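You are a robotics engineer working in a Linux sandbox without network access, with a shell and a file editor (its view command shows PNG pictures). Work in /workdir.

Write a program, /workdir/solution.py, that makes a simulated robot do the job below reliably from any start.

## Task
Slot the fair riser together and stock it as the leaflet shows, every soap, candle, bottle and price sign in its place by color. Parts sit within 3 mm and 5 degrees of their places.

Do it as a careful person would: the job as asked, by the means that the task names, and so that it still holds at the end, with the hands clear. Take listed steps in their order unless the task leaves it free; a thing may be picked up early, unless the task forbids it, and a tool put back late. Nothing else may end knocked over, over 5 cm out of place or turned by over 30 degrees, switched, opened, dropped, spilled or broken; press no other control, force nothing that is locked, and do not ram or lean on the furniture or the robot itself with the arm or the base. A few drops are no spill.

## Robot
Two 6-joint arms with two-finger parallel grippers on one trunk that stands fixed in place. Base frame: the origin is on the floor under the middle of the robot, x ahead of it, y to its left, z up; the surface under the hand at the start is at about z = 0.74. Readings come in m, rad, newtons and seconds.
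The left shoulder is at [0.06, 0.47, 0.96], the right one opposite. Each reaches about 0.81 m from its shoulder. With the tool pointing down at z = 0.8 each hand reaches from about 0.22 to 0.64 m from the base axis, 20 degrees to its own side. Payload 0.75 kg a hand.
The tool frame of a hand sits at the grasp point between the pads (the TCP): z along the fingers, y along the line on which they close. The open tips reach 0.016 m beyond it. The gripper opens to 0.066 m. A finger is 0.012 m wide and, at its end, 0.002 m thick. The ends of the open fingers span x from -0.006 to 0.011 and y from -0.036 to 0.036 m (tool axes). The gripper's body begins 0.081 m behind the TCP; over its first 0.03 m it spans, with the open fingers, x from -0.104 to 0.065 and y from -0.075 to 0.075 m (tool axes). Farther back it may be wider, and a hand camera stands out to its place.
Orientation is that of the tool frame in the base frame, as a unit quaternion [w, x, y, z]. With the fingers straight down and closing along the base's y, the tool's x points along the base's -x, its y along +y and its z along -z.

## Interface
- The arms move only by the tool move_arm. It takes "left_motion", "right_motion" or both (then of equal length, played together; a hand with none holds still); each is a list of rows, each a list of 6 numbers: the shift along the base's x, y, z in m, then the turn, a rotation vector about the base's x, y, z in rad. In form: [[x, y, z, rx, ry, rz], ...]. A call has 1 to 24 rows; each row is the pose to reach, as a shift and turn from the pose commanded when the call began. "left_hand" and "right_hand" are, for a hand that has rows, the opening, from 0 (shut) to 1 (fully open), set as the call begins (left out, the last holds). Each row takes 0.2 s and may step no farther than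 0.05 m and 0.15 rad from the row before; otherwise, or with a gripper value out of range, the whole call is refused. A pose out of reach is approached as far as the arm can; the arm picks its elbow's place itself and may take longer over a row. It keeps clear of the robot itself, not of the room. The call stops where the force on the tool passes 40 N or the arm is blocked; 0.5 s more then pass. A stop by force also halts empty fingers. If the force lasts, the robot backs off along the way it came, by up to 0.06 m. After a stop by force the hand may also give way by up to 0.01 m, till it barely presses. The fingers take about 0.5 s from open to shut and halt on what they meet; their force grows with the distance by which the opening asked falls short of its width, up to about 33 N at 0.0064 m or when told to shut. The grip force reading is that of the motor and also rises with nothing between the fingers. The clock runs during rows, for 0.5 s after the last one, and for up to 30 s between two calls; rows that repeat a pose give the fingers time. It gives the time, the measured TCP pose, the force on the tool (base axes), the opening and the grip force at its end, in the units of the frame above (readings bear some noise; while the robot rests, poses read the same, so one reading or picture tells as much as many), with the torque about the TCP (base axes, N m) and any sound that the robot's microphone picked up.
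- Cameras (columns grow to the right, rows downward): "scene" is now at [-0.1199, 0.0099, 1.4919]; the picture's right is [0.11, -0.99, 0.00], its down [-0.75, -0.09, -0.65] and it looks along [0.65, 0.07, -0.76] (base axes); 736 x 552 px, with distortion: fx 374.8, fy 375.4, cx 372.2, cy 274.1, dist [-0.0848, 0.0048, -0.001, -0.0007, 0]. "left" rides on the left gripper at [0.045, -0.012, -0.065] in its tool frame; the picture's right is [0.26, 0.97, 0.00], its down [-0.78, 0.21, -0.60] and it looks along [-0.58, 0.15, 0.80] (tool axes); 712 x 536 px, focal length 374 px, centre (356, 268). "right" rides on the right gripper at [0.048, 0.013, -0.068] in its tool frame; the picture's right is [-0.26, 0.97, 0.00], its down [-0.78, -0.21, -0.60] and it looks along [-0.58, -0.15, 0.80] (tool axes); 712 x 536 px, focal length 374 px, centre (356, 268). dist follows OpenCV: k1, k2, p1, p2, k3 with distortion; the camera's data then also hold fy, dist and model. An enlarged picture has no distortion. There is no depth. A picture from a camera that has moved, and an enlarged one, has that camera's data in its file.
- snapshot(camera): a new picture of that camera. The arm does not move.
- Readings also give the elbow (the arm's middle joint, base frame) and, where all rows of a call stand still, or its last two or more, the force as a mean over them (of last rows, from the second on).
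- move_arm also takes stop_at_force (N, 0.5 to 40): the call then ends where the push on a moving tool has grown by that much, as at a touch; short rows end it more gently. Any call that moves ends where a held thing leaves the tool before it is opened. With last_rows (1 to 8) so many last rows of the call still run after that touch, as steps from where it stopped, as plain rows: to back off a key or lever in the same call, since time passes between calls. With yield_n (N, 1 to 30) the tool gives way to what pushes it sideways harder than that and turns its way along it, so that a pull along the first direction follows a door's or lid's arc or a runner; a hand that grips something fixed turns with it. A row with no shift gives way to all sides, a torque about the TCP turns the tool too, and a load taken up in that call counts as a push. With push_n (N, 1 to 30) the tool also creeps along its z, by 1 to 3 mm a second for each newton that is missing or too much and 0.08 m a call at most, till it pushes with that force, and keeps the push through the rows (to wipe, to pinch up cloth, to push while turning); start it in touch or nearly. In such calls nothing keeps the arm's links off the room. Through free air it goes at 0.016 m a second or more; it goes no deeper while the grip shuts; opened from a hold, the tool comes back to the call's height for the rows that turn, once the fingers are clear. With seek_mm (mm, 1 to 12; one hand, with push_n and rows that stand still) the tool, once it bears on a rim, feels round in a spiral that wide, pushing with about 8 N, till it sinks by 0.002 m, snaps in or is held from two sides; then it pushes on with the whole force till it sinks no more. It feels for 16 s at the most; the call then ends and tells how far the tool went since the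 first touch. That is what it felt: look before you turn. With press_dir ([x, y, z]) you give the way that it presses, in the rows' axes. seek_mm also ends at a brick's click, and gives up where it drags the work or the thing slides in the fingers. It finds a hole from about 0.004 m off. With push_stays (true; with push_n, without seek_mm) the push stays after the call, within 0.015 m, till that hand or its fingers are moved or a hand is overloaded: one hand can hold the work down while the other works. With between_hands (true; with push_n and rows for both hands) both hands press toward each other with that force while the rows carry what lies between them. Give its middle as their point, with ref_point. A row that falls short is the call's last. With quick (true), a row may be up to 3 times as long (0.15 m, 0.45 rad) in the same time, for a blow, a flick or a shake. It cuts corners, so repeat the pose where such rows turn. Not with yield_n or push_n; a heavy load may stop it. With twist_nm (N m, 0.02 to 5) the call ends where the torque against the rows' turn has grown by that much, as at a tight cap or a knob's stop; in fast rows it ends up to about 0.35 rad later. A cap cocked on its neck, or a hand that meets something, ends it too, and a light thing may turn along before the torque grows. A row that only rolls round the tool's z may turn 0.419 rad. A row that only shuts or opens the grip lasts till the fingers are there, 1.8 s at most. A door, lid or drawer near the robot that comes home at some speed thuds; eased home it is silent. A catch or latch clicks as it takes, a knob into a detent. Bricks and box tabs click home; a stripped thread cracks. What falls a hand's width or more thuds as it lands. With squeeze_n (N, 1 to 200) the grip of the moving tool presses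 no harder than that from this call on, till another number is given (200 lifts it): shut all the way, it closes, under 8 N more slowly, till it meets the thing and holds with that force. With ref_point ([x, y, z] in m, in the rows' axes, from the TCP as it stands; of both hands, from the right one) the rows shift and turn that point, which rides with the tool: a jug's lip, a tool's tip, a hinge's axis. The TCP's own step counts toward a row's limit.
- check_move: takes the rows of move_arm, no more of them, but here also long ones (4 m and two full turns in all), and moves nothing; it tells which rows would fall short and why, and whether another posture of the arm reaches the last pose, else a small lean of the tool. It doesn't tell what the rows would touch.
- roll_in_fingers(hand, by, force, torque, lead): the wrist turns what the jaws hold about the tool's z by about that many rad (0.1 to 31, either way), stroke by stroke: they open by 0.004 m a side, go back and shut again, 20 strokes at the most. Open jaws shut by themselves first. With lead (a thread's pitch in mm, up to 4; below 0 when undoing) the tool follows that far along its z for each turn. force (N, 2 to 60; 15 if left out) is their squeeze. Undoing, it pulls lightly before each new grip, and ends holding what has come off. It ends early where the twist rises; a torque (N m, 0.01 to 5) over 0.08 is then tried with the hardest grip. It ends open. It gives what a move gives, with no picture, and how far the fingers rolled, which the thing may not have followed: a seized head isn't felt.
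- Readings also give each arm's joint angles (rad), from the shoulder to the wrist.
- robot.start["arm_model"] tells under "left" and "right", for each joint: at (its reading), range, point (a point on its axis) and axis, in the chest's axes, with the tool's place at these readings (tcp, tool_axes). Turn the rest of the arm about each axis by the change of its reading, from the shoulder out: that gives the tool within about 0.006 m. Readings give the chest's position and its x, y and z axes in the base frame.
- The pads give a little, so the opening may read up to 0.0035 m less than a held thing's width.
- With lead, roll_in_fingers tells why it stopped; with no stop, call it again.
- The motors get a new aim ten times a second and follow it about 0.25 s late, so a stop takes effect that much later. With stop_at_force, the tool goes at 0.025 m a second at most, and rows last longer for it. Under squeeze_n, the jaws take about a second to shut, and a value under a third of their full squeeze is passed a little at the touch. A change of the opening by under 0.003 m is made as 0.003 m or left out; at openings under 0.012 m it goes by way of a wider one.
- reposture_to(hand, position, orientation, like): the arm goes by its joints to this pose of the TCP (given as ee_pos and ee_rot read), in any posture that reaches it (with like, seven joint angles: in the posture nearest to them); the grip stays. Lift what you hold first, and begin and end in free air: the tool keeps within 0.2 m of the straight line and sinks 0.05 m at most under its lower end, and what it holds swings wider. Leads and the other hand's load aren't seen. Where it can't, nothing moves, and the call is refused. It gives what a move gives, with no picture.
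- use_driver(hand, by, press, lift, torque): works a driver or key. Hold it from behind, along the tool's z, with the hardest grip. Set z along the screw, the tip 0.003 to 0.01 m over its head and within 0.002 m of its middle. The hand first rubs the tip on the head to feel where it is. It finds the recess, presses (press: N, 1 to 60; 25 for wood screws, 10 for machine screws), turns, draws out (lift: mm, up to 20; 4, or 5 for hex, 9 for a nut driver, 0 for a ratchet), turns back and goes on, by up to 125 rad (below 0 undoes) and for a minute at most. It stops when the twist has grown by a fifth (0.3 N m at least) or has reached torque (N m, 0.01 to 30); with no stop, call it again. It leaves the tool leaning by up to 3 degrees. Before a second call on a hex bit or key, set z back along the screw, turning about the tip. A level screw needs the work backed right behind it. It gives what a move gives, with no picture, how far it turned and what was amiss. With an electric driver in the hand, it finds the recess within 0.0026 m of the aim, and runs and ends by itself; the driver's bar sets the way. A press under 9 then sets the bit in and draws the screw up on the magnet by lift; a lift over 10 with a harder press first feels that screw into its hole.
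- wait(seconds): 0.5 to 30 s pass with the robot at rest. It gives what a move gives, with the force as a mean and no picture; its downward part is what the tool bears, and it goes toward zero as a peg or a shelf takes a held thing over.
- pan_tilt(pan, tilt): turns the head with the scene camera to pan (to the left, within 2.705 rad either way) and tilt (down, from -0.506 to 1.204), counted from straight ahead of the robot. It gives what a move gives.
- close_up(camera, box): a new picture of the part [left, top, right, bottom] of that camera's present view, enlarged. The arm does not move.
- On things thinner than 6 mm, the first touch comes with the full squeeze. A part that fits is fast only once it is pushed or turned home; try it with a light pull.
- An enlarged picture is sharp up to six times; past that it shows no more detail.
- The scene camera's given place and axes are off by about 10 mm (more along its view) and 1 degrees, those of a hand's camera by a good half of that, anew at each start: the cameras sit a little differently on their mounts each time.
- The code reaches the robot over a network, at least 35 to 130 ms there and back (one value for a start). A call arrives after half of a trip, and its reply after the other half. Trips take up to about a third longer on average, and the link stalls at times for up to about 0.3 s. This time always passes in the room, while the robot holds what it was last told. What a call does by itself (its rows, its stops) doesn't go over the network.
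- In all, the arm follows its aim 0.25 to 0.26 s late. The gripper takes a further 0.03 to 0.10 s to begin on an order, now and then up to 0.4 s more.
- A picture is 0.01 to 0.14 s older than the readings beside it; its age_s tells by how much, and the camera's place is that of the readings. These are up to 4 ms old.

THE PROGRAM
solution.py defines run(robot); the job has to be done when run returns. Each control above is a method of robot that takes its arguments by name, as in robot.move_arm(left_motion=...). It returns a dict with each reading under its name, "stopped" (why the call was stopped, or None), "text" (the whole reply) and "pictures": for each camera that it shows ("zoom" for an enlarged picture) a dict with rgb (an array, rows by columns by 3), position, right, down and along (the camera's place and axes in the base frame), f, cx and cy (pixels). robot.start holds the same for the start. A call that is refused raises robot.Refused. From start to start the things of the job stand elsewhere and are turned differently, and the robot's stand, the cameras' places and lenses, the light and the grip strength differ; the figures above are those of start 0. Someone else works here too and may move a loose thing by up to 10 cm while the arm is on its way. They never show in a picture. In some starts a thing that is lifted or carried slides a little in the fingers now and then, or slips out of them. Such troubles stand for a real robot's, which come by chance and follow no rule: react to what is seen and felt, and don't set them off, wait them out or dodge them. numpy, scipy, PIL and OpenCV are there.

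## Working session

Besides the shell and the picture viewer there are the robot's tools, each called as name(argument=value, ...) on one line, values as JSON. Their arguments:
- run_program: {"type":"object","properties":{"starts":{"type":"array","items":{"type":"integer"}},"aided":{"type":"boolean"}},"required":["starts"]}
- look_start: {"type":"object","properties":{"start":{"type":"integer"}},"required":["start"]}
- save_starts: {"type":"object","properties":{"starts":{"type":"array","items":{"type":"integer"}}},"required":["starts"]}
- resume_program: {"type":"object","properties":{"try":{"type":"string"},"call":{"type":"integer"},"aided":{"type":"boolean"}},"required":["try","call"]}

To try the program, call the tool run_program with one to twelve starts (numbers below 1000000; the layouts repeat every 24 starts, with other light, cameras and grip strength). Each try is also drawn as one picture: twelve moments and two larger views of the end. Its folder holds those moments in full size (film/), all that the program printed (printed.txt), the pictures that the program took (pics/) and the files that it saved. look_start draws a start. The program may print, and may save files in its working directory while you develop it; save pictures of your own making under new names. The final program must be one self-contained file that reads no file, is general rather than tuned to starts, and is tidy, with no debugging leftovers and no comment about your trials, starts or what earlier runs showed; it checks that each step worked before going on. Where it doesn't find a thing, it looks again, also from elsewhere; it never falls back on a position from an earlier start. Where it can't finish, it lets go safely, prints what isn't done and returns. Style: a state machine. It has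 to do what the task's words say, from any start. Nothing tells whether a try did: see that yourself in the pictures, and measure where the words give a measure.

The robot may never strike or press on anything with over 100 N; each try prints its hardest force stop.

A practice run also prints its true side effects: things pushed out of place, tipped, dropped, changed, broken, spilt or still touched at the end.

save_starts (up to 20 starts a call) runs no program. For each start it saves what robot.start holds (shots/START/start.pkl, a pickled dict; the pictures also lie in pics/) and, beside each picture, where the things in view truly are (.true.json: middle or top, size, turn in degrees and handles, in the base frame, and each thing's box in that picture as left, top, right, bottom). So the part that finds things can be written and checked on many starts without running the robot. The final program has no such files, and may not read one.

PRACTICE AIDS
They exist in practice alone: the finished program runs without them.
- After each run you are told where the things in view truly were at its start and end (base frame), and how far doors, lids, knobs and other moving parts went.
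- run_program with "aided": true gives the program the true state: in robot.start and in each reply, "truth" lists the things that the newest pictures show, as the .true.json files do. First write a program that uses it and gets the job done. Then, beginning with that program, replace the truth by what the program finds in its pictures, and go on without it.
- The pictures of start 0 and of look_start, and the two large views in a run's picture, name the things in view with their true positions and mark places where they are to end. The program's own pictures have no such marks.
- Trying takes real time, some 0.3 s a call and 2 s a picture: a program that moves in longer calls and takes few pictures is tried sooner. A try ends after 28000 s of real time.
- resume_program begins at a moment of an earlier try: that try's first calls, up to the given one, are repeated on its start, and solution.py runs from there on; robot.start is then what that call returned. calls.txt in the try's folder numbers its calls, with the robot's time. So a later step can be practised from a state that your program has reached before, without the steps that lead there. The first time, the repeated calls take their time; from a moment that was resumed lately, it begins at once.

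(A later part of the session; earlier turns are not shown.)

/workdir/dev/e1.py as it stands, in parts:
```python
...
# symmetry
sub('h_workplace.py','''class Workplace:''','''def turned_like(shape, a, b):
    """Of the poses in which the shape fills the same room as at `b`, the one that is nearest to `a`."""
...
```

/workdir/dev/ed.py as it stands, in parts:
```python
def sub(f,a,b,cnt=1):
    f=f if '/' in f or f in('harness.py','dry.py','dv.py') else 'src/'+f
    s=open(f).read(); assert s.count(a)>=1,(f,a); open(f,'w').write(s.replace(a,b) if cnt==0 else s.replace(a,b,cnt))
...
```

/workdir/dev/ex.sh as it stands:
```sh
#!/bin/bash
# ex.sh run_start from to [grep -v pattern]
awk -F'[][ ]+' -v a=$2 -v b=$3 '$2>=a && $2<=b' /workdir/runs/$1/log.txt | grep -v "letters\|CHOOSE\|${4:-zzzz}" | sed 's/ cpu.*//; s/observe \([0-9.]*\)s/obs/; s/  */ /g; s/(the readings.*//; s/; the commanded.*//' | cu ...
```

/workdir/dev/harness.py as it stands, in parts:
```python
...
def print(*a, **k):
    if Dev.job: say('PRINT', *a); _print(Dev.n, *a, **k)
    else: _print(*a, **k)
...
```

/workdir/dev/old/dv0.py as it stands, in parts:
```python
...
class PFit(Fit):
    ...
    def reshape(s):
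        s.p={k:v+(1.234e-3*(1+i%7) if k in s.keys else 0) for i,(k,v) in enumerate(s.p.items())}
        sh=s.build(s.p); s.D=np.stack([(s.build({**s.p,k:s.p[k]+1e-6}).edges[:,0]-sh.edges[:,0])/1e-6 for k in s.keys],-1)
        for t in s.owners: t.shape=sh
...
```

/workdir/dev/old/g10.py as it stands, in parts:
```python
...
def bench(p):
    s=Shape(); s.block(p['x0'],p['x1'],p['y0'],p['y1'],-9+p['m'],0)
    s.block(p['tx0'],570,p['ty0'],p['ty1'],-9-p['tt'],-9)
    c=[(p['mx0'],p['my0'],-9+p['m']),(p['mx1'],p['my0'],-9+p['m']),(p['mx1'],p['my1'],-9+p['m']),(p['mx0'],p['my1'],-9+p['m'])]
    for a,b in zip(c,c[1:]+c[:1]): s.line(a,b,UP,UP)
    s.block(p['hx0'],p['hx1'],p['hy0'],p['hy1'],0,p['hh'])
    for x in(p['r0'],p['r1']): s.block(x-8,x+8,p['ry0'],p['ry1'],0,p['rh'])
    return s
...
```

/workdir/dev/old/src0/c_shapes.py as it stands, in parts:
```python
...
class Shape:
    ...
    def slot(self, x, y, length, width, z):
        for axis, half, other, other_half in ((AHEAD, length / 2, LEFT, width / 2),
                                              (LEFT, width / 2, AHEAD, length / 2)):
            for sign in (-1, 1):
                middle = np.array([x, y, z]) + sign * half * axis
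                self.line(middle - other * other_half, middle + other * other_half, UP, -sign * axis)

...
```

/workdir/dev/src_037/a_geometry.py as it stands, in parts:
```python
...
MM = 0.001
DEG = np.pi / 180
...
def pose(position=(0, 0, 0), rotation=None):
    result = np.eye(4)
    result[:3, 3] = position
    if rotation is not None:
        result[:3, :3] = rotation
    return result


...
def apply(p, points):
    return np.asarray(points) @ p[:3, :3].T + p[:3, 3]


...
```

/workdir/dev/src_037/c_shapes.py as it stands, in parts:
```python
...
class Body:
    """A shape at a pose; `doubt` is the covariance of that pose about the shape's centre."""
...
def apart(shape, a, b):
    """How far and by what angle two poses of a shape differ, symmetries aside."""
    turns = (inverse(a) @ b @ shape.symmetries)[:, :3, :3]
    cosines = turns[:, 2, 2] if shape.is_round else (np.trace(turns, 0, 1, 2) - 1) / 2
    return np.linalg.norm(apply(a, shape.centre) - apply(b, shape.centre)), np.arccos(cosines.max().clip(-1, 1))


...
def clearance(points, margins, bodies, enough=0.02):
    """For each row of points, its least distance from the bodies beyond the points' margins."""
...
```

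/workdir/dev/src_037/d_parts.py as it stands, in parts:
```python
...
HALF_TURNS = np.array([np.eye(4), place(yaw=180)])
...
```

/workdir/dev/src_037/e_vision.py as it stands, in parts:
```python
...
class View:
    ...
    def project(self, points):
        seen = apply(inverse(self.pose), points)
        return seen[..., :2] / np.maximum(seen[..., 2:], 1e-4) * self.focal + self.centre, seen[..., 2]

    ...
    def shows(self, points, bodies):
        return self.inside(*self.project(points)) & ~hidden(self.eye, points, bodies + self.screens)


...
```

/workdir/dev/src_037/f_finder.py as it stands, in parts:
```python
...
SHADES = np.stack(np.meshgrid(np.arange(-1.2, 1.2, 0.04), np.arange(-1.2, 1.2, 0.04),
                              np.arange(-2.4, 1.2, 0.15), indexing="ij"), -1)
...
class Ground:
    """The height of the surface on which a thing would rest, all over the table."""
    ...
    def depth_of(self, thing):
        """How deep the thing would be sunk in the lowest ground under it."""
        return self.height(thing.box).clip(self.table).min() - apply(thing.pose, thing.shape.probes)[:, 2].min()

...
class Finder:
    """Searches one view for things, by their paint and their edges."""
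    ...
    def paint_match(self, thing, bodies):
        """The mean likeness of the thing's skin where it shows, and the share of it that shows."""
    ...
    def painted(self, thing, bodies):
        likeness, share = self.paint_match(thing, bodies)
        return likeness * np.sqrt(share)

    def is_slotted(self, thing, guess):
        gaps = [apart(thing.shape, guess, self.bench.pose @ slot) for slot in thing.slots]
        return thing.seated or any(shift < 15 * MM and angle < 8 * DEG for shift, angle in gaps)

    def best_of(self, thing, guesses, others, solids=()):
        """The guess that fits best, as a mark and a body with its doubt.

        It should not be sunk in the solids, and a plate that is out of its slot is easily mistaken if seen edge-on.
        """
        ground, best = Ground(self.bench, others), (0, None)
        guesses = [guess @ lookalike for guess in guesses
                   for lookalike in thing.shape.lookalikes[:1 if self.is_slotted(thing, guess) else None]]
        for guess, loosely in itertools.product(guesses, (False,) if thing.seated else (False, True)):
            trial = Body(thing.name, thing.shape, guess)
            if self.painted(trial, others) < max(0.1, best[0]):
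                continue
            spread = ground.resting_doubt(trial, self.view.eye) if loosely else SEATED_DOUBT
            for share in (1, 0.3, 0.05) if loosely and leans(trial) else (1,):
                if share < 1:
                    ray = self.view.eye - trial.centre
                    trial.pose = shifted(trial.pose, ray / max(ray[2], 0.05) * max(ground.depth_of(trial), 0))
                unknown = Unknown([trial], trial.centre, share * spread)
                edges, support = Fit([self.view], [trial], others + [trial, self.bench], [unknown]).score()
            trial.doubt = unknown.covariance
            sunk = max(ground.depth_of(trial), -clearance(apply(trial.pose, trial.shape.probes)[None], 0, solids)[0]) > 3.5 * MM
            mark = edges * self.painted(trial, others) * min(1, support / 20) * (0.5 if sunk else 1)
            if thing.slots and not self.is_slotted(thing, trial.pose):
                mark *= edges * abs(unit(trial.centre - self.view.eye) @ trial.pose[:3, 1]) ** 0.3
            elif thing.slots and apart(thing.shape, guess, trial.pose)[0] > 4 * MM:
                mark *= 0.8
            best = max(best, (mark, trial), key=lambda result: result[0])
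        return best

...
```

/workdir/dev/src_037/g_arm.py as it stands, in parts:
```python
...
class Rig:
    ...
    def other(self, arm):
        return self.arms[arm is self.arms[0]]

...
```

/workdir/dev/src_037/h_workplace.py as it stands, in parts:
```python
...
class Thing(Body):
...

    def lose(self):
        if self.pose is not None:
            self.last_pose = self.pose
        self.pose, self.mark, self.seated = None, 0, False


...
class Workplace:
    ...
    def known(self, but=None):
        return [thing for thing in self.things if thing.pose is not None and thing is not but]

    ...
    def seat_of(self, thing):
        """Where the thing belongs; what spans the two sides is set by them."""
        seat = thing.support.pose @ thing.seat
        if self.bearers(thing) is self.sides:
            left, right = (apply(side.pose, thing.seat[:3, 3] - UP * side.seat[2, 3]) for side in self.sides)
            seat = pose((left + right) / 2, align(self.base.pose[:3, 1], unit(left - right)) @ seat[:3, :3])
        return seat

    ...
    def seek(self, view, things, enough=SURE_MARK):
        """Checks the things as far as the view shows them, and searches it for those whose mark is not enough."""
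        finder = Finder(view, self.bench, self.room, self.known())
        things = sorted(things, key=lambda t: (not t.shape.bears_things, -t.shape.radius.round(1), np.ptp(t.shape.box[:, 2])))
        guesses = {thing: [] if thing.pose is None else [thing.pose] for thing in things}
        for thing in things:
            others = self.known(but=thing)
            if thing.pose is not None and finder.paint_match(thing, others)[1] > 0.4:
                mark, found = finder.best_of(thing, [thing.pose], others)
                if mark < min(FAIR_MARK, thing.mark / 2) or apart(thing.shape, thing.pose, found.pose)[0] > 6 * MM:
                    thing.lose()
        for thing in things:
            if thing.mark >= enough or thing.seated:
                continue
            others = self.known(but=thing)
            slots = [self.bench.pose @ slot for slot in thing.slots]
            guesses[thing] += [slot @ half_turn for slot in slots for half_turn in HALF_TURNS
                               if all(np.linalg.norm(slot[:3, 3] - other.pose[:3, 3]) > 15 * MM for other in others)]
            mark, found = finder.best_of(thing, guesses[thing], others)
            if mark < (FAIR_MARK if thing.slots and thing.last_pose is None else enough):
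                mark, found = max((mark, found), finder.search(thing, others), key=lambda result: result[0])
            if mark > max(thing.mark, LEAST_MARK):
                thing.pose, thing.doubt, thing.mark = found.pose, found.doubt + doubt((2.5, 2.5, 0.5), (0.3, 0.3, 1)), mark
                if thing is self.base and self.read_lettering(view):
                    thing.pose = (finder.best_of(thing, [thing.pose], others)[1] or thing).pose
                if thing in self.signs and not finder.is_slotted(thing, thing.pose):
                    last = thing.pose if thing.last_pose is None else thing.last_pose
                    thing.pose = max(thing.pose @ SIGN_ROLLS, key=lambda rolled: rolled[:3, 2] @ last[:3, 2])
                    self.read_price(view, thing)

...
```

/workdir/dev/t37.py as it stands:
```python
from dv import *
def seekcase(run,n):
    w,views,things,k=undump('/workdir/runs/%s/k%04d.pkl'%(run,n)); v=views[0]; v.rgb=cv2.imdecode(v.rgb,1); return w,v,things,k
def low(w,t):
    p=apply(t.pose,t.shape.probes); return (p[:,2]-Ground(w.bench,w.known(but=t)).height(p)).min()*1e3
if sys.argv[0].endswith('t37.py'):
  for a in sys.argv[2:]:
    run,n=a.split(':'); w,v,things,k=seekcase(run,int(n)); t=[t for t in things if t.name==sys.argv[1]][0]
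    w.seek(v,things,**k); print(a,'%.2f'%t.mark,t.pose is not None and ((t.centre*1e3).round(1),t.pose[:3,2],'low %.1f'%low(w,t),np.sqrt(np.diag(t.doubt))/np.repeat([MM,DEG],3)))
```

View /workdir/v/a.png

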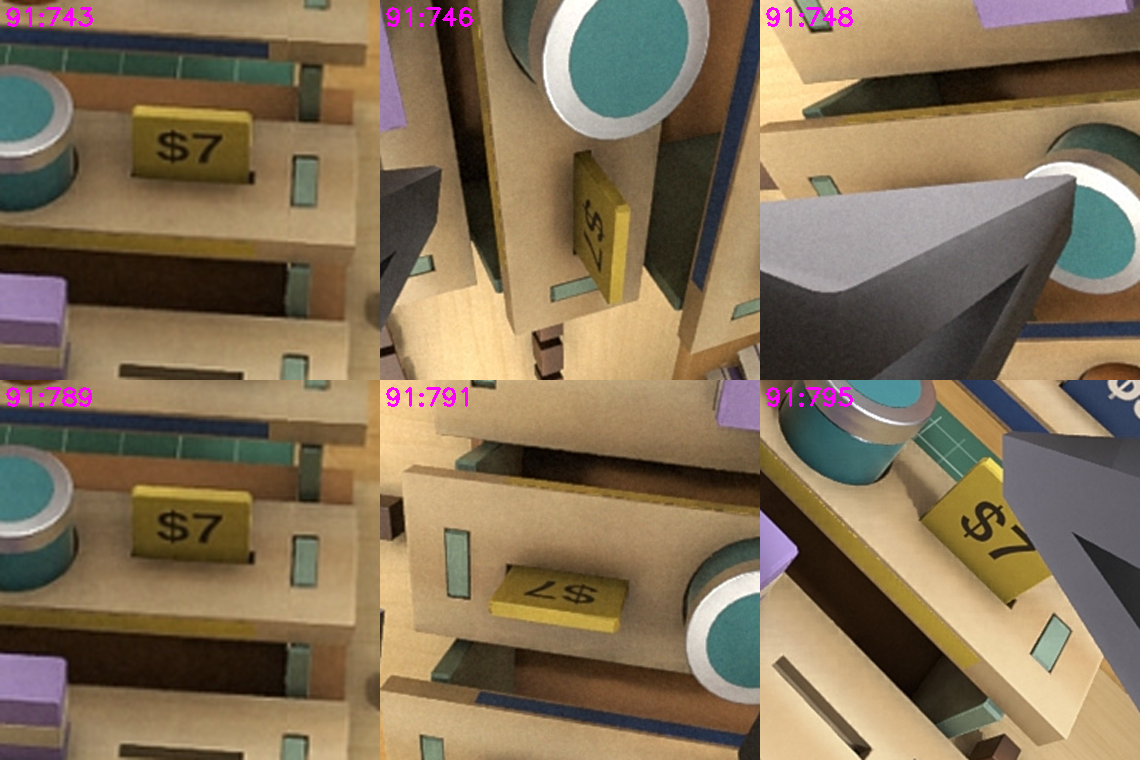

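```bash
cd /workdir/dev; cat > t44.py <<'E'
from t37 import *
for a in sys.argv[2:]:
    run,n=a.split(':'); w,v,things,k=seekcase(run,int(n)); t=[t for t in things if t.name==sys.argv[1]][0]
    f=Finder(v,w.bench,w.room,w.known()); o=w.known(but=t)
    for p in ([t.pose] if t.pose is not None else [])+[w.seat_of(t)]:
        s=t.seated; t.seated=True; b=Body(t.name,t.shape,p); m,fd=f.best_of(t,[p],o); t.seated=s
        print(a,'mark was %.2f seated %s paint %.2f/%.2f'%(t.mark,s,*f.paint_match(b,o)),'-> %.2f'%m, fd and (np.round(np.array(apart(t.shape,p,fd.pose))/(MM,DEG),1),'depth %.1f'%(Ground(w.bench,o).depth_of(fd)*1e3),'paint %.2f/%.2f'%f.paint_match(fd,o)))
E
python t44.py "yellow sign" 037_start91:743 037_start91:746 037_start91:789 037_start91:791 037_start91:795; grep -n "seek\|PRINT" ../runs/037_start95/log.txt | awk -F'[][ ]+' '$2>690' | cut -c1-110 | head -12; grep -n "seek\|PRINT" ../runs/037_start89/log.txt | awk -F'[][ ]+' '$2>1000' | cut -c1-110 | head -12; sed -n '40,95p' src/f_finder.py
```

```text
037_start91:743 mark was 0.43 seated True paint 0.33/0.86 -> 0.12 (array([0.1, 0.1]), 'depth 7.8', 'paint 0.33/0.86')
037_start91:743 mark was 0.43 seated True paint 0.32/0.86 -> 0.11 (array([1.2, 0.2]), 'depth 8.3', 'paint 0.33/0.86')
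037_start91:746 mark was 0.12 seated False paint 0.14/1.00 -> 0.03 (array([3.3, 1.6]), 'depth 4.8', 'paint 0.13/0.99')
037_start91:746 mark was 0.12 seated False paint 0.22/0.85 -> 0.10 (array([0.8, 0.2]), 'depth 8.3', 'paint 0.26/0.85')
037_start91:789 mark was 0.08 seated False paint 0.05/1.00 -> 0.00 None
037_start91:789 mark was 0.08 seated False paint 0.33/0.86 -> 0.11 (array([1.3, 0.2]), 'depth 8.3', 'paint 0.32/0.86')
037_start91:791 mark was 0.12 seated False paint 0.16/1.00 -> 0.07 (array([1.4, 1.1]), 'depth -3.1', 'paint 0.17/1.00')
037_start91:791 mark was 0.12 seated False paint 0.22/0.87 -> 0.10 (array([1. , 0.2]), 'depth 8.7', 'paint 0.24/0.88')
037_start91:795 mark was 0.10 seated False paint 0.61/0.84 -> 0.11 (array([2.4, 0.8]), 'depth -72.3', 'paint 0.55/0.78')
037_start91:795 mark was 0.10 seated False paint 0.67/0.57 -> 0.18 (array([0.9, 0.2]), 'depth 8.8', 'paint 0.66/0.57')
924:[ 712  1268]   seek yesi 0.23 LY MOVED 42
929:[ 715  1275]   seek yesi 0.06 MOVED 37
932:[ 717  1279]   seek yesi 0.00 GONE
936:[ 721  1290]   seek yesi 0.00 GONE
940:[ 724  1297]   seek yesi 0.00 GONE
944:[ 727  1304]   seek yesi 0.00 GONE
947:[ 729  1308]   seek yesi 0.00 GONE
951:[ 732  1314]   seek yesi 0.00 GONE
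954:[ 734  1318]   seek yesi 0.00 GONE
958:[ 737  1324]   seek yesi 0.00 GONE
961:[ 739  1327]   seek yesi 0.00 GONE
965:[ 742  1334]   seek yesi 0.00 GONE
1378:[1016  1907] PRINT release: the pink sign has not stayed in its place
1387:[1023  1916]   seek pisi 0.16
1391:[1027  1924]   seek pisi 0.19
1397:[1032  1934]   seek pisi 0.08
1405:[1039  1949]   seek pisi 0.00 GONE
1408:[1041  1953]   seek pisi 0.00 GONE
1412:[1044  1961]   seek pisi 0.00 GONE
1415:[1046  1963]   seek pisi 0.00 GONE
1419:[1049  1970]   seek pisi 0.00 GONE
1423:[1052  1977]   seek pisi 0.00 GONE
1427:[1055  1984]   seek pisi 0.00 GONE
1430:[1057  1987]   seek pisi 0.00 GONE
def leans(thing):
    return (RESTS[np.nonzero(thing.shape.rests)][:, 2] @ thing.pose[2, :3]).max() < np.cos(4 * DEG)


class Ground:
    """The height of the surface on which a thing would rest, all over the table."""

    CELL = 2 * MM

    def __init__(self, bench, things):
        self.map = np.full((700, 900), -1, np.float32)
        tops = [apply(bench.pose, solid.corners) for solid in bench.shape.solids[:2]]
        self.table = min(top[:, 2].max() for top in tops)
        tops += [thing.box for thing in things if thing.shape.bears_things]
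        for top in sorted(tops, key=lambda points: points[:, 2].max()):
            outline = cv2.convexHull(self.cells(top)[:, ::-1].astype(np.int32))
            cv2.fillConvexPoly(self.map, outline, float(np.sort(top[:, 2])[4:].mean()))

    def cells(self, points):
        return np.clip(np.rint((points[..., :2] + (0.1, 0.9)) / self.CELL).astype(int), 0, (699, 899))

    def height(self, points):
        cells = self.cells(points)
        return self.map[cells[..., 0], cells[..., 1]]

    def depth_of(self, thing):
        """How deep the thing would be sunk in the lowest ground under it."""
        return self.height(thing.box).clip(self.table).min() - apply(thing.pose, thing.shape.probes)[:, 2].min()

    def resting_doubt(self, thing, eye):
        """A thing that lies over an edge may lean, one on even ground doesn't, and one that leans may be anywhere."""
        if leans(thing):
            spread, ray = doubt(5, 8), unit(thing.centre - eye) * thing.shape.radius / 5
            spread[:3, :3] += np.outer(ray, ray)
            return spread
        if np.ptp(self.height(thing.box)) < 3 * MM:
            return doubt((4, 4, 1.2), (0.6, 0.6, 4))
        lean = min(12, 0.4 / thing.shape.radius + 2)
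        return doubt(5, (lean, lean, 4))


class Finder:
    """Searches one view for things, by their paint and their edges."""

    BLURS = (5, 2.5, 1.2)

    def __init__(self, view, bench, room, things):
        self.view, self.bench, self.room = view, bench, room
        self.random = np.random.default_rng(int(view.rgb[::16, ::16].sum()))
        tray = apply(bench.pose, self.random.uniform((-0.2, -0.43, 0.001), (0.13, 0.43, 0.001), (1500, 3)))
        tray = tray[view.shows(tray, things)]
        colours = (sample(view.smooth, view.project(tray)[0][None]) if len(tray) > 20 else view.smooth).reshape(-1, 3)
        bright = colours[np.argsort(colours[:, 1])[len(colours) * 55 // 100:len(colours) * 85 // 100]]
        tones = np.log(view.smooth * 1.08 / np.median(bright, 0).clip(20) + 0.02)
        features = (tones[..., 0] - tones[..., 1], tones[..., 2] - tones[..., 1], tones.mean(2))
        origin, step = SHADES[0, 0, 0], SHADES[1, 1, 1] - SHADES[0, 0, 0]
```

```bash
cd /workdir/dev; sed -n '1,38p;96,149p' src/f_finder.py; grep -n "def sign_shape" -A14 src/d_parts.py
```

```text
# ---------------------------------------------------------------- finding things

# Each paint in light and in shade, as log(red/green), log(blue/green) and log(brightness),
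# counted from the colour of the tray.
PAINTS = {
    "blue": ((-0.47, 0.78, -0.15), (-0.28, 0.62, -0.95), (-0.2, 0.49, -0.65)), "pink": ((0.12, 0.45, 0.35), (0.24, 0.33, -0.55)),
    "green": ((-0.36, 0.03, 0.15), (-0.54, -0.14, -0.4), (-0.26, -0.06, -0.6)),
    "purple": ((0, 0.67, 0.25), (0.09, 0.8, -0.3), (0.05, 0.5, -0.55)),
    "red": ((0.8, 0.33, -0.45), (0.8, -0.2, -1.35)), "coral": ((0.55, 0.25, -0.1), (0.47, 0.02, -0.85), (0.68, -0.08, -1.25)),
    "teal": ((-0.78, 0.38, -0.1), (-0.26, 0.08, -0.75)), "yellow": ((-0.04, -0.52, 0.1), (0.08, -0.75, -0.7)),
    "orange": ((0.33, -0.28, -0.05), (0.48, -0.45, -0.65), (0.26, -0.29, -0.5)),
    "white": ((-0.17, 0.34, 0.5), (-0.08, 0.15, -0.3)),
    "tin": ((-0.2, 0.37, 0.35), (-0.12, 0.3, -0.3)), "sage": ((-0.3, 0.22, 0.15), (-0.28, 0.16, -0.3), (-0.15, 0.05, -1.15)),
    "slate": ((-0.28, 0.36, -0.8), (-0.08, 0.2, -1.6)), "cherry": ((0.17, -0.14, 0), (0.21, -0.18, -0.4)),
    "slot": ((0.12, 0.02, -0.85), (0.2, -0.15, -0.9), (0.4, -0.57, -1.7), (0.55, -0.8, -2.3)),
    "walnut": ((0.04, 0.2, -0.8), (0.18, -0.1, -1.15)), "mat": ((-0.6, 0.16, -0.35), (-0.55, 0.1, -0.6)),
}
SHADES = np.stack(np.meshgrid(np.arange(-1.2, 1.2, 0.04), np.arange(-1.2, 1.2, 0.04),
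                              np.arange(-2.4, 1.2, 0.15), indexing="ij"), -1)
RESTS = np.array([np.eye(3), about(0, np.pi / 2), about(0, -np.pi / 2),
                  about(1, np.pi / 2), about(1, -np.pi / 2), about(0, np.pi)])
SEATED_DOUBT = doubt(1.5, 1.5)
# Rounds of a search: the blur that is used, and the size of the steps.
ROUNDS = ((0, 1), (0, 0.6), (1, 0.35), (1, 0.2), (2, 0.1), (2, 0))
TUMBLING_ROUNDS = ((0, 1), (0, 1), (0, 0.8), (0, 0.6), (0, 0.4), (1, 0.3), (1, 0.2), (1, 0.15), (2, 0.1), (2, 0))


@cache
def paint_table(paint):
    """How much each shade is like the paint; in the dark, hue tells little."""
    tones = [np.add(a, np.subtract(b, a) * share) for a, b in itertools.combinations(PAINTS[paint], 2)
             for share in np.linspace(0, 1, 6)]
    spread = np.array([0.09, 0.12, 0.3]) + (-1.7 - SHADES[..., 2:]).clip(0) * (0.3, 0.5, 0)
    distance = np.min([(((SHADES - tone) / spread) ** 2).sum(-1) for tone in tones], 0)
    return np.exp(-0.5 * distance).astype(np.float32).ravel()

        self.shades = np.ravel_multi_index([np.rint((f - o) / s).astype(int) for f, o, s in zip(features, origin, step)],
                                           SHADES.shape[:3], mode="clip")

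    @cached_property
    def grain(self):
        """Which way the edges run at each pixel, as a doubled angle, for each blur."""
        dx, dy = (cv2.Sobel(self.view.smooth, cv2.CV_32F, *order, scale=1 / 8) for order in ((1, 0), (0, 1)))
        grain = np.dstack([(dy * dy - dx * dx).sum(2), -2 * (dx * dy).sum(2)])
        grain /= (dx * dx + dy * dy).sum(2)[..., None] + 40
        return [cv2.GaussianBlur(grain, (0, 0), blur) * np.float32(np.sqrt(blur)) for blur in self.BLURS]

    def likeness(self, paint):
        return paint_table(paint)[self.shades]

    def covered(self, bodies):
        """Where the bodies fill the view."""
        mask = np.zeros(self.shades.shape, np.uint8)
        for body in bodies:
            for solid in body.shape.solids:
                pixels, depth = self.view.project(apply(body.pose, solid.corners))
                if depth.min() > 0.005:
                    cv2.fillConvexPoly(mask, cv2.convexHull(np.rint(pixels).astype(np.int32)), 1)
        return mask > 0

    def rate(self, shape, turns, places, level, tumbling):
        """How well the shape would match at each of many poses; a tumbling one should also fill its patch of paint."""
        view = self.view
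        turns, places = view.pose[:3, :3].T @ turns, apply(inverse(view.pose), places)
        eyes = -np.einsum("nji,nj->ni", turns, places)
        turns, places = turns.astype(np.float32), places.astype(np.float32)[..., None]

        def pixels(seen):
            return (seen[:, :2] / seen[:, 2:].clip(0.01) * view.focal).transpose(0, 2, 1) + view.centre

        painted = area = 0
        for paint, skin in self.skin.items():
            shown = (eyes @ skin[:, 1].T - (skin[:, 0] * skin[:, 1]).sum(1)).clip(0) / np.linalg.norm(eyes, axis=1)[:, None]
            values = sample(self.maps[paint][level], pixels(turns @ skin[:, 0].T + places))
            painted += (values * shown).sum(1) / shown.sum(1).clip(0.5) / len(self.skin)
            area += shown.mean(1)
        edges = shape.edges[self.some_edges].astype(np.float32)
        seen, heading = turns @ edges[:, 0].T + places, turns @ edges[:, 1].T
        u, v = (heading[:, i] * seen[:, 2] - seen[:, i] * heading[:, 2] for i in (0, 1))
        grain = sample(self.grain[level], pixels(seen))
        lined = (grain[..., 0] * (u * u - v * v) + grain[..., 1] * 2 * u * v) / (u * u + v * v + 1e-9)
        shown = facing(shape, eyes, self.some_edges)
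        return painted * (painted * area if tumbling else 1) * (0.4 + (lined * shown).sum(1) / shown.sum(1).clip(8))

    def prepare(self, shape, covered):
        self.skin = {paint: self.random.permutation(skin)[:96 // len(shape.skin)].astype(np.float32)
                     for paint, skin in shape.skin.items()}
        plain, boost = np.where(covered, 0.25, 1).astype(np.float32), 1 if shape.stands_alone else 2
        self.maps = {paint: [cv2.GaussianBlur((boost * self.likeness(paint)).clip(0, 1) * plain, (0, 0), blur * 0.6)
                             for blur in self.BLURS] for paint in shape.skin}
117:def sign_shape(colour):
118-    shape = Shape()
119-    shape.plate(5, [-21, 40, 21], [-21, 0, 21], 0.7)
120-    shape.coat(colour)
121-    shape.set_feet(-21, 21)
122-    shape.pinch([(x, 0, z) for x in (0, -13, 13) for z in (32, 20, 8)], LEFT, 5)
123-    shape.pinch([(0, y, z) for y in (0, 7) for z in (31, 22)], AHEAD, 42, 0.7)
124-    shape.pinch([(0, 0, 20), (0, 7, 20)], UP, 40, 0.7)
125-    shape.symmetries = HALF_TURNS
126-    return shape
127-
128-
129-def soap_shape(colour):
130-    shape = Shape()
131-    shape.block(-23, 23, -10, 10, 0, 42, chamfer=1)
```

```bash
cd /workdir/dev; python - <<'E'
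from ed import *
sub('h_workplace.py','''    def lose(self):
''','''    def berths(self, bench):
        """The poses in which something would hold the thing upright: in its slots, and in its seat if that is there."""
        seats = [self.support.pose @ self.seat] if self.support and self.support.seated else []
        return [bench.pose @ slot for slot in self.slots] + seats

    def lose(self):
''')
sub('f_finder.py','''        gaps = [apart(thing.shape, guess, self.bench.pose @ slot) for slot in thing.slots]
''','''        gaps = [apart(thing.shape, guess, berth) for berth in thing.berths(self.bench)]
''')
sub('f_finder.py','''            sunk = max(ground.depth_of(trial), -clearance(apply(trial.pose, trial.shape.probes)[None], 0, solids)[0]) > 3.5 * MM
            mark = edges * self.painted(trial, others) * min(1, support / 20) * (0.5 if sunk else 1)
            if thing.slots and not self.is_slotted(thing, trial.pose):
''','''            slotted = self.is_slotted(thing, trial.pose)
            depth = max(0 if slotted else ground.depth_of(trial), -clearance(apply(trial.pose, trial.shape.probes)[None], 0, solids)[0])
            mark = edges * self.painted(trial, others) * min(1, support / 20) * (0.5 if depth > 3.5 * MM else 1)
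            if thing.slots and not slotted:
''')
sub('h_workplace.py','''            slots = [self.bench.pose @ slot for slot in thing.slots]
            guesses[thing] += [slot @ half_turn for slot in slots for half_turn in HALF_TURNS
                               if all(np.linalg.norm(slot[:3, 3] - other.pose[:3, 3]) > 15 * MM for other in others)]
''','''            guesses[thing] += [berth @ half_turn for berth in thing.berths(self.bench) for half_turn in HALF_TURNS
                               if all(np.linalg.norm(berth[:3, 3] - other.pose[:3, 3]) > 15 * MM for other in others)]
''')
E
cat > t45.py <<'E'
# tones and marks of seated things in the last review of each run
from t37 import *
import collections
M=collections.defaultdict(list); T=collections.defaultdict(list)
for d in sorted(glob.glob('/workdir/runs/03[67]_start*')):
    run=d.split('/')[-1]; n=int(sorted(glob.glob(d+'/k*.pkl'))[-1][-8:-4]); w,v,things,k=seekcase(run,n)
    f=Finder(v,w.bench,w.room,w.known())
    for t in w.known():
        if not t.seated: continue
        o=w.known(but=t)
        if f.paint_match(t,o)[1]>0.4: M[t.name].append(f.best_of(t,[t.pose],o)[0])
        if t in w.signs:
            sk=list(t.shape.skin.values())[0]; P=apply(t.pose,sk[:,0]); N=sk[:,1]@t.pose[:3,:3].T
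            s=(((v.eye-P)*N).sum(1)>0)&v.shows(P+MM*N,o)&(abs(N[:,2])<0.5); c,r=np.rint(v.project(P[s])[0]).astype(int).T
            T[t.name].append(np.median(SHADES.reshape(-1,3)[f.shades[r,c]],0))
for k,m in M.items(): print('%14s n%2d'%(k,len(m)),np.sort(m)[:5].round(2),'median %.2f'%np.median(m))
for k,m in T.items(): print(k,np.percentile(m,[0,10,50,90,100],axis=0).round(2).tolist())
E
python t45.py;  python t37.py "yellow sign" 037_start91:743 037_start91:746 037_start91:789 037_start91:791 037_start91:795 037_start95:712 037_start95:715 | cut -c1-150
```

```text
          rail n23 [0.6  0.6  0.6  0.65 0.66] median 0.70
   blue bottle n22 [0.45 0.47 0.48 0.48 0.49] median 0.52
  white bottle n23 [0.61 0.66 0.66 0.68 0.68] median 0.71
 orange bottle n23 [0.24 0.27 0.3  0.32 0.34] median 0.42
 yellow candle n23 [0.51 0.52 0.53 0.53 0.55] median 0.56
    red candle n23 [0.44 0.46 0.46 0.47 0.48] median 0.51
   teal candle n23 [0.48 0.5  0.52 0.52 0.53] median 0.57
     pink soap n22 [0.45 0.48 0.51 0.52 0.53] median 0.55
    green soap n22 [0.53 0.53 0.53 0.59 0.63] median 0.68
   purple soap n22 [0.53 0.53 0.57 0.58 0.6 ] median 0.70
     blue sign n22 [0.33 0.34 0.34 0.35 0.35] median 0.39
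   yellow sign n22 [0.19 0.21 0.21 0.23 0.24] median 0.30
     pink sign n22 [0.37 0.38 0.39 0.39 0.4 ] median 0.43
          base n 1 [0.84] median 0.84
    soap shelf n 1 [0.82] median 0.82
        header n13 [0.53 0.55 0.57 0.57 0.59] median 0.60
blue sign [[-0.3, 0.44, -1.05], [-0.28, 0.48, -0.9], [-0.27, 0.52, -0.83], [-0.24, 0.56, -0.6], [-0.22, 0.6, -0.6]]
yellow sign [[0.04, -0.68, -0.9], [0.04, -0.64, -0.9], [0.04, -0.6, -0.75], [0.08, -0.6, -0.6], [0.08, -0.56, -0.45]]
pink sign [[0.24, 0.28, -0.75], [0.28, 0.32, -0.75], [0.28, 0.32, -0.6], [0.28, 0.32, -0.47], [0.28, 0.36, -0.3]]
037_start91:743 0.43 (array([453.1,  55.9, 854.8]), array([0.03, 0.  , 1.  ]), 'low -7.9', array([0.4 , 0.32, 0.28, 0.65, 0.83, 0.41]))
037_start91:746 0.20 (array([453.8,  54.6, 854.5]), array([-0.,  0.,  1.]), 'low -8.3', array([2.57, 2.7 , 1.14, 1.28, 1.15, 1.22]))
037_start91:789 0.25 (array([454.2,  56. , 854.2]), array([0., 0., 1.]), 'low -8.8', array([2.8 , 2.55, 1.26, 0.66, 0.67, 2.83]))
037_start91:791 0.21 (array([453.9,  55.5, 854.2]), array([0., 0., 1.]), 'low -8.8', array([2.56, 2.53, 1.2 , 0.65, 0.66, 1.48]))
037_start91:795 0.35 (array([454. ,  55.7, 854.2]), array([-0.,  0.,  1.]), 'low -8.8', array([2.75, 2.51, 1.3 , 1.04, 1.51, 1.75]))
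037_start95:712 0.43 (array([452.1,  49.3, 854.7]), array([ 0.01, -0.  ,  1.  ]), 'low -8.0', array([0.42, 0.32, 0.29, 0.65, 0.91, 0.47]))
037_start95:715 0.22 (array([452.7,  48.4, 853.9]), array([0., 0., 1.]), 'low -8.8', array([2.59, 2.73, 1.25, 0.66, 0.66, 1.44]))
```

```bash
cd /workdir/dev; python - <<'E'
from ed import *
sub('f_finder.py','''"yellow": ((-0.04, -0.52, 0.1), (0.08, -0.75, -0.7)),''','''"yellow": ((-0.04, -0.52, 0.1), (0.08, -0.75, -0.7), (0.04, -0.59, -0.85)),''')
E
python t37.py "yellow sign" 037_start91:746 037_start91:789 037_start91:791 037_start95:715 | cut -c1-90; W=150 bash ex.sh 037_start91 836 1010 "move\|obs q" | head -60
```

```text
037_start91:746 0.43 (array([454. ,  54.2, 854.2]), array([-0.,  0.,  1.]), 'low -8.6', ar
037_start91:789 0.47 (array([454.2,  56. , 854.2]), array([0., 0., 1.]), 'low -8.8', array
037_start91:791 0.47 (array([453.9,  55.5, 854.2]), array([0., 0., 1.]), 'low -8.8', array
037_start95:715 0.45 (array([452.7,  48.4, 853.9]), array([0., 0., 1.]), 'low -8.8', array
[ 836 1546] obs q0.75 n1 S:0.83/798 
[ 836 1546] seek yesi 0.26 LY
[ 836 1546] PLAN pink sign right 
[ 836 1546] pick ('right', 'cost 1.0', 'at [ 0. 0. 32.] z [ 0.5 -0. -0.87] y [-0. -1. 0.]') 0.1s
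[ 836 1546] APPROACH pink sign right at [ 0. 0. 32.] z [ 0.5 -0. -0.87] y [-0. -1. 0.]
[ 839 1554] obs q0.71 n1 r:0.72/154 key 0.80/37 pink sign(0.4 0.3 0.3 |0.0 -0.4 -0.2) right(0.2 1.7 1.6 |0.3 -0.1 -0.0)
[ 842 1558] obs q0.67 n1 r:0.73/143 key 0.87/46 pink sign(-0.1 0.2 0.6 |-0.0 -0.0 -0.0)
[ 842 1558] GRASP pink sign right 
[ 845 1563] ROUTE pink sign right 
[ 845 1563] BRING pink sign right 
[ 849 1570] obs q0.76 n1 S:0.77/549 key 0.83/47 r:0.79/206 key 0.77/33 pink sign(-0.1 -0.8 -1.1 |-0.2 0.3 0.1) right(-0.0 -1.0 -1.6 |-0.2 0.1 0.0)
[ 849 1570] to seat (-14.6 -0.8 31.0 |-0.6 0.8 0.1) misfit 14.68
[ 849 1570] ALIGN pink sign right 
[ 850 1574] settle 0.73
[ 851 1578] settle 0.61
[ 853 1578] obs q0.74 n1 S:0.77/538 key 0.82/45 r:0.75/190 key 0.82/35 pink sign(-0.1 0.0 0.1 |0.0 0.1 -0.1)
[ 853 1578] to seat (0.4 -0.4 11.5 |0.1 0.2 -0.2) misfit 0.45
[ 853 1578] INSERT pink sign right 
[ 854 1582] nudge -13.5 (-0.6 1.1 -10.3 |0.1 -0.0 -0.1) F [0.0, -0.2, 6.3]
[ 856 1582] obs q0.75 n1 S:0.76/477 key 0.83/21 r:0.77/184 key 0.79/29 pink sign(-0.2 0.1 -0.1 |0.6 0.1 -0.1)
[ 856 1582] to seat (-0.4 1.0 1.1 |0.8 0.2 -0.4) misfit 1.05
[ 856 1582] RELEASE pink sign right 
[ 860 1586] obs q0.76 n1 S:0.77/578 key 0.82/46 r:0.82/295 key 0.82/39 pink sign(-0.3 0.8 1.1 |0.3 -0.0 -0.1)
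[ 860 1586] to seat (-0.3 0.7 1.1 |0.3 -0.0 -0.0) misfit 0.74
[ 860 1586] REVIEW pink sign right 
[ 864 1591] obs q0.75 n1 S:0.85/767 
[ 864 1591] LOCATE yellow sign right 
[ 866 1596] obs q0.75 n1 l:0.78/387 left(1.2 -1.6 2.3 |-0.3 -0.2 0.2)
[ 866 1596] seek yesi 0.13 LY MOVED 23
[ 868 1600] obs q0.75 n1 l:0.78/476 left(-0.1 0.3 0.1 |0.1 0.1 -0.1)
[ 872 1608] obs q0.68 n1 r:0.68/495 
[ 875 1615] obs q0.75 n1 l:0.78/364 left(-0.6 -0.7 -0.3 |0.0 0.0 -0.1)
[ 875 1615] seek yesi 0.17 LY
[ 878 1622] obs q0.71 n1 r:0.71/485 right(-0.2 0.6 0.3 |0.2 0.1 -0.1)
[ 880 1626] obs q0.75 n1 r:0.76/35 
[ 883 1632] obs q0.66 n7 l:0.66/91 left(-0.6 1.5 -1.6 |-0.0 0.2 -0.2)
[ 886 1639] obs q0.75 n1 r:0.92/38 
[ 889 1645] obs q0.75 n1 l:0.75/255 left(-0.3 -0.3 -0.2 |0.0 -0.1 0.1)
[ 891 1648] obs q0.65 n1 l:0.65/31 
[ 894 1654] obs q0.69 n1 r:0.69/118 right(0.6 -0.0 -0.6 |-0.1 0.0 -0.1)
[ 896 1657] obs q0.73 n1 r:0.73/20 
[ 899 1664] obs q0.75 n1 l:0.98/21 
[ 901 1666] obs q0.75 n1 l:0.95/34 
[ 903 1670] obs q0.75 n1 l:0.99/23 
[ 903 1670] PLAN yellow sign right 
[ 903 1670] pick ('right', 'cost 1.5', 'at [13. 0. 32.] z [-0.5 0. -0.87] y [ 0. -1. 0.]') 0.1s
[ 904 1674] APPROACH yellow sign right at [13. 0. 32.] z [-0.5 0. -0.87] y [ 0. -1. 0.]
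[ 907 1681] obs q0.69 n3 r:0.73/411 key 0.69/45 yellow sign(3.3 -5.0 -0.0 |2.0 2.0 3.1)
[ 907 1681] to seat (-0.5 18.4 29.9 |0.0 125.1 -127.0) misfit 39.63
[ 910 1685] obs q0.73 n6 r:0.74/345 key 0.86/47 yellow sign(-0.6 2.0 -9.2 |-0.2 4.0 0.5)
[ 910 1685] to seat (-1.1 20.4 20.7 |5.0 -125.5 127.8) misfit 41.72
[ 911 1687] PLAN yellow sign right 
[ 911 1687] pick ('right', 'cost 2.6', 'at [13. -0. 32.] z [-0.71 0. -0.71] y [0. 1. 0.]') 0.1s
[ 911 1687] APPROACH yellow sign right at [13. -0. 32.] z [-0.71 0. -0.71] y [0. 1. 0.]
[ 915 1696] obs q0.70 n1 r:0.70/362 key 0.73/41 yellow sign(0.2 1.0 -0.6 |0.6 -0.4 -0.8)
[ 915 1696] to seat (-0.6 21.1 20.1 |3.6 -125.9 127.0) misfit 42.26
[ 918 1699] obs q0.65 n1 r:0.65/344 key 0.72/50 yellow sign(0.0 -0.8 -0.0 |-0.1 -0.5 -0.1)
[ 918 1699] to seat (-0.6 20.6 20.1 |2.9 -126.1 127.3) misfit 41.78
[ 918 1699] GRASP yellow sign right 
[ 921 1705] ROUTE yellow sign right 
```

```bash
cd /workdir/dev; W=170 bash ex.sh 037_start93 640 725 "move" | head -70
```

```text
[ 640 1145] nudge -7.4 (0.2 2.6 -0.0 |0.2 -0.6 0.4) F [0.8, 1.3, 8.9]
[ 642 1145] obs q0.75 n1 S:0.78/254 key 0.00/0 r:0.80/347 key 0.80/64 blue sign(-1.4 -0.8 0.0 |-0.2 2.0 -0.2) bottle shelf(-0.0 1.6 0.0 |0.0 0.0 0.1) right(-0.0 -0.7 -0.2
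[ 642 1145] to seat (-1.1 0.4 12.9 |-0.1 1.1 0.3) misfit 1.22
[ 642 1145] FEEL blue sign right 
[ 643 1163] TEXT ['the right tool went since the first touch: [-0.0003, -0.0013, -0.0004]']
[ 645 1163] obs q0.75 n1 S:0.80/248 key 0.00/0 r:0.83/343 key 0.83/61 blue sign(-0.3 0.6 0.4 |-0.3 0.3 -0.2) bottle shelf(0.1 -1.2 -0.0 |0.0 -0.0 -0.1) base(0.2 -0.6 -0.0
[ 645 1163] to seat (-1.1 1.0 12.9 |-0.1 0.6 0.8) misfit 1.40
[ 645 1163] WITHDRAW blue sign right 
[ 648 1164] obs q0.75 n1 S:0.80/242 key 0.00/0 r:0.84/358 key 0.84/62 blue sign(2.7 0.2 -0.1 |-0.0 -3.8 0.2)
[ 648 1164] to seat (-1.8 -0.3 17.3 |-0.4 -2.3 0.2) misfit 1.84
[ 648 1164] ALIGN blue sign right 
[ 649 1168] settle 4.79
[ 650 1172] settle 0.59
[ 652 1172] obs q0.75 n3 S:0.81/250 key 0.00/0 r:0.82/378 key 0.88/41 blue sign(4.9 -0.3 -1.7 |-0.2 -6.5 -0.1) bottle shelf(-0.1 0.0 0.0 |0.1 0.0 0.0)
[ 652 1172] to seat (5.1 -1.2 11.8 |-0.5 -6.3 -0.3) misfit 5.20
[ 653 1176] settle 0.88
[ 654 1180] settle 0.59
[ 655 1183] settle 0.37
[ 657 1183] obs q0.72 n1 S:0.82/295 key 0.63/5 r:0.82/399 key 0.92/60 blue sign(0.0 0.1 -0.7 |0.1 -0.0 0.1)
[ 657 1183] to seat (0.2 -0.6 11.4 |0.3 -0.1 -0.1) misfit 0.63
[ 657 1183] INSERT blue sign right 
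[ 658 1186] nudge -13.4 (-0.2 1.9 -8.2 |-0.1 -0.5 0.4) F [3.4, 5.4, 7.0]
[ 660 1186] obs q0.68 n1 S:0.83/286 key 0.31/3 r:0.82/373 key 0.89/41 blue sign(0.0 -0.2 -0.3 |-0.0 0.1 -0.1)
[ 660 1186] to seat (-0.1 0.8 2.9 |0.1 -0.4 0.3) misfit 0.77
[ 660 1186] RELEASE blue sign right 
[ 664 1191] obs q0.82 n1 S:0.84/305 key 0.94/10 r:0.83/498 key 0.92/33 blue sign(-0.3 0.3 0.7 |-0.1 0.4 0.4)
[ 664 1191] to seat (-0.2 0.8 0.6 |-0.1 0.4 0.4) misfit 0.84
[ 664 1191] REVIEW blue sign right 
[ 670 1199] obs q0.75 n1 S:0.84/813 
[ 670 1199] seek orbo 0.28 MOVED 7
[ 670 1199] LOCATE orange bottle right 
[ 673 1205] obs q0.75 n1 l:0.81/424 
[ 673 1205] seek orbo 0.26
[ 673 1205] obs q0.69 n1 l:0.79/513 key 0.69/81 orange bottle(0.8 -0.2 -1.0 |0.0 -0.1 -0.0)
[ 673 1205] to seat (-0.8 1.0 1.4 |0.5 -0.2 163.0) misfit 0.98
[ 673 1205] REVIEW orange bottle right 
[ 677 1210] obs q0.75 n1 S:0.84/806 
[ 677 1210] seek orbo 0.19 LY MOVED 440
[ 677 1210] LOCATE orange bottle right 
[ 680 1216] obs q0.75 n1 r:0.96/17 
[ 680 1216] seek orbo 0.23 LY MOVED 255
[ 680 1216] obs q0.52 n8 r:0.72/46 key 0.52/25 orange bottle(-0.0 -0.1 -0.0 |0.0 0.0 -0.2)
[ 680 1216] PLAN orange bottle right 
[ 680 1216] pick None 0.0s
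[ 680 1216] pick None 0.0s
[ 680 1216] PRINT plan: no way to take the orange bottle
[ 680 1216] RECOVER orange bottle right 
[ 680 1216] REVIEW orange bottle right 
[ 684 1221] obs q0.75 n1 S:0.82/835 
[ 684 1221] seek orbo 0.20 LY MOVED 280
[ 684 1221] LOCATE orange bottle right 
[ 686 1226] obs q0.75 n1 r:0.86/16 
[ 686 1226] seek orbo 0.13 MOVED 367
[ 688 1230] obs q0.75 n1 r:0.94/16 
[ 690 1232] obs q0.75 n1 r:0.95/39 right(0.0 -0.2 0.1 |-0.1 0.0 0.0)
[ 690 1232] seek orbo 0.15 LY MOVED 376
[ 692 1236] obs q0.75 n1 r:0.82/94 
[ 694 1241] obs q0.75 n1 r:0.79/58 right(-0.5 0.4 0.4 |-0.0 -0.1 0.1)
[ 696 1245] obs q0.71 n1 r:0.71/448 right(-0.1 -0.2 -0.7 |-0.1 -0.0 0.0)
[ 698 1248] obs q0.74 n1 r:0.74/446 
[ 701 1256] obs q0.75 n1 l:0.77/572 
[ 703 1259] obs q0.75 n1 l:0.84/378 
[ 705 1265] obs q0.59 n12 l:0.59/45 left(-0.7 -0.1 -0.3 |0.0 0.1 -0.0)
[ 707 1270] obs q0.67 n1 l:0.67/195 left(-0.2 -0.0 -0.5 |0.1 -0.0 -0.2)
[ 709 1274] obs q0.75 n1 l:0.76/165 left(-1.0 -0.1 0.5 |0.0 0.1 0.1)
[ 711 1278] obs q0.75 n1 l:0.92/16 
[ 713 1281] obs q0.75 n1 l:0.88/28 left(0.0 -0.5 -0.2 |-0.1 -0.1 0.0)
[ 715 1285] obs q0.75 n1 l:0.98/27 
[ 715 1285] PLAN orange bottle right 
[ 715 1285] pick ('right', 'cost 1.8', 'at [ 0. 0. 33.] z [ 0.43 0.75 -0.5 ] y [-0.87 0.5 0. ]') 0.1s
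```

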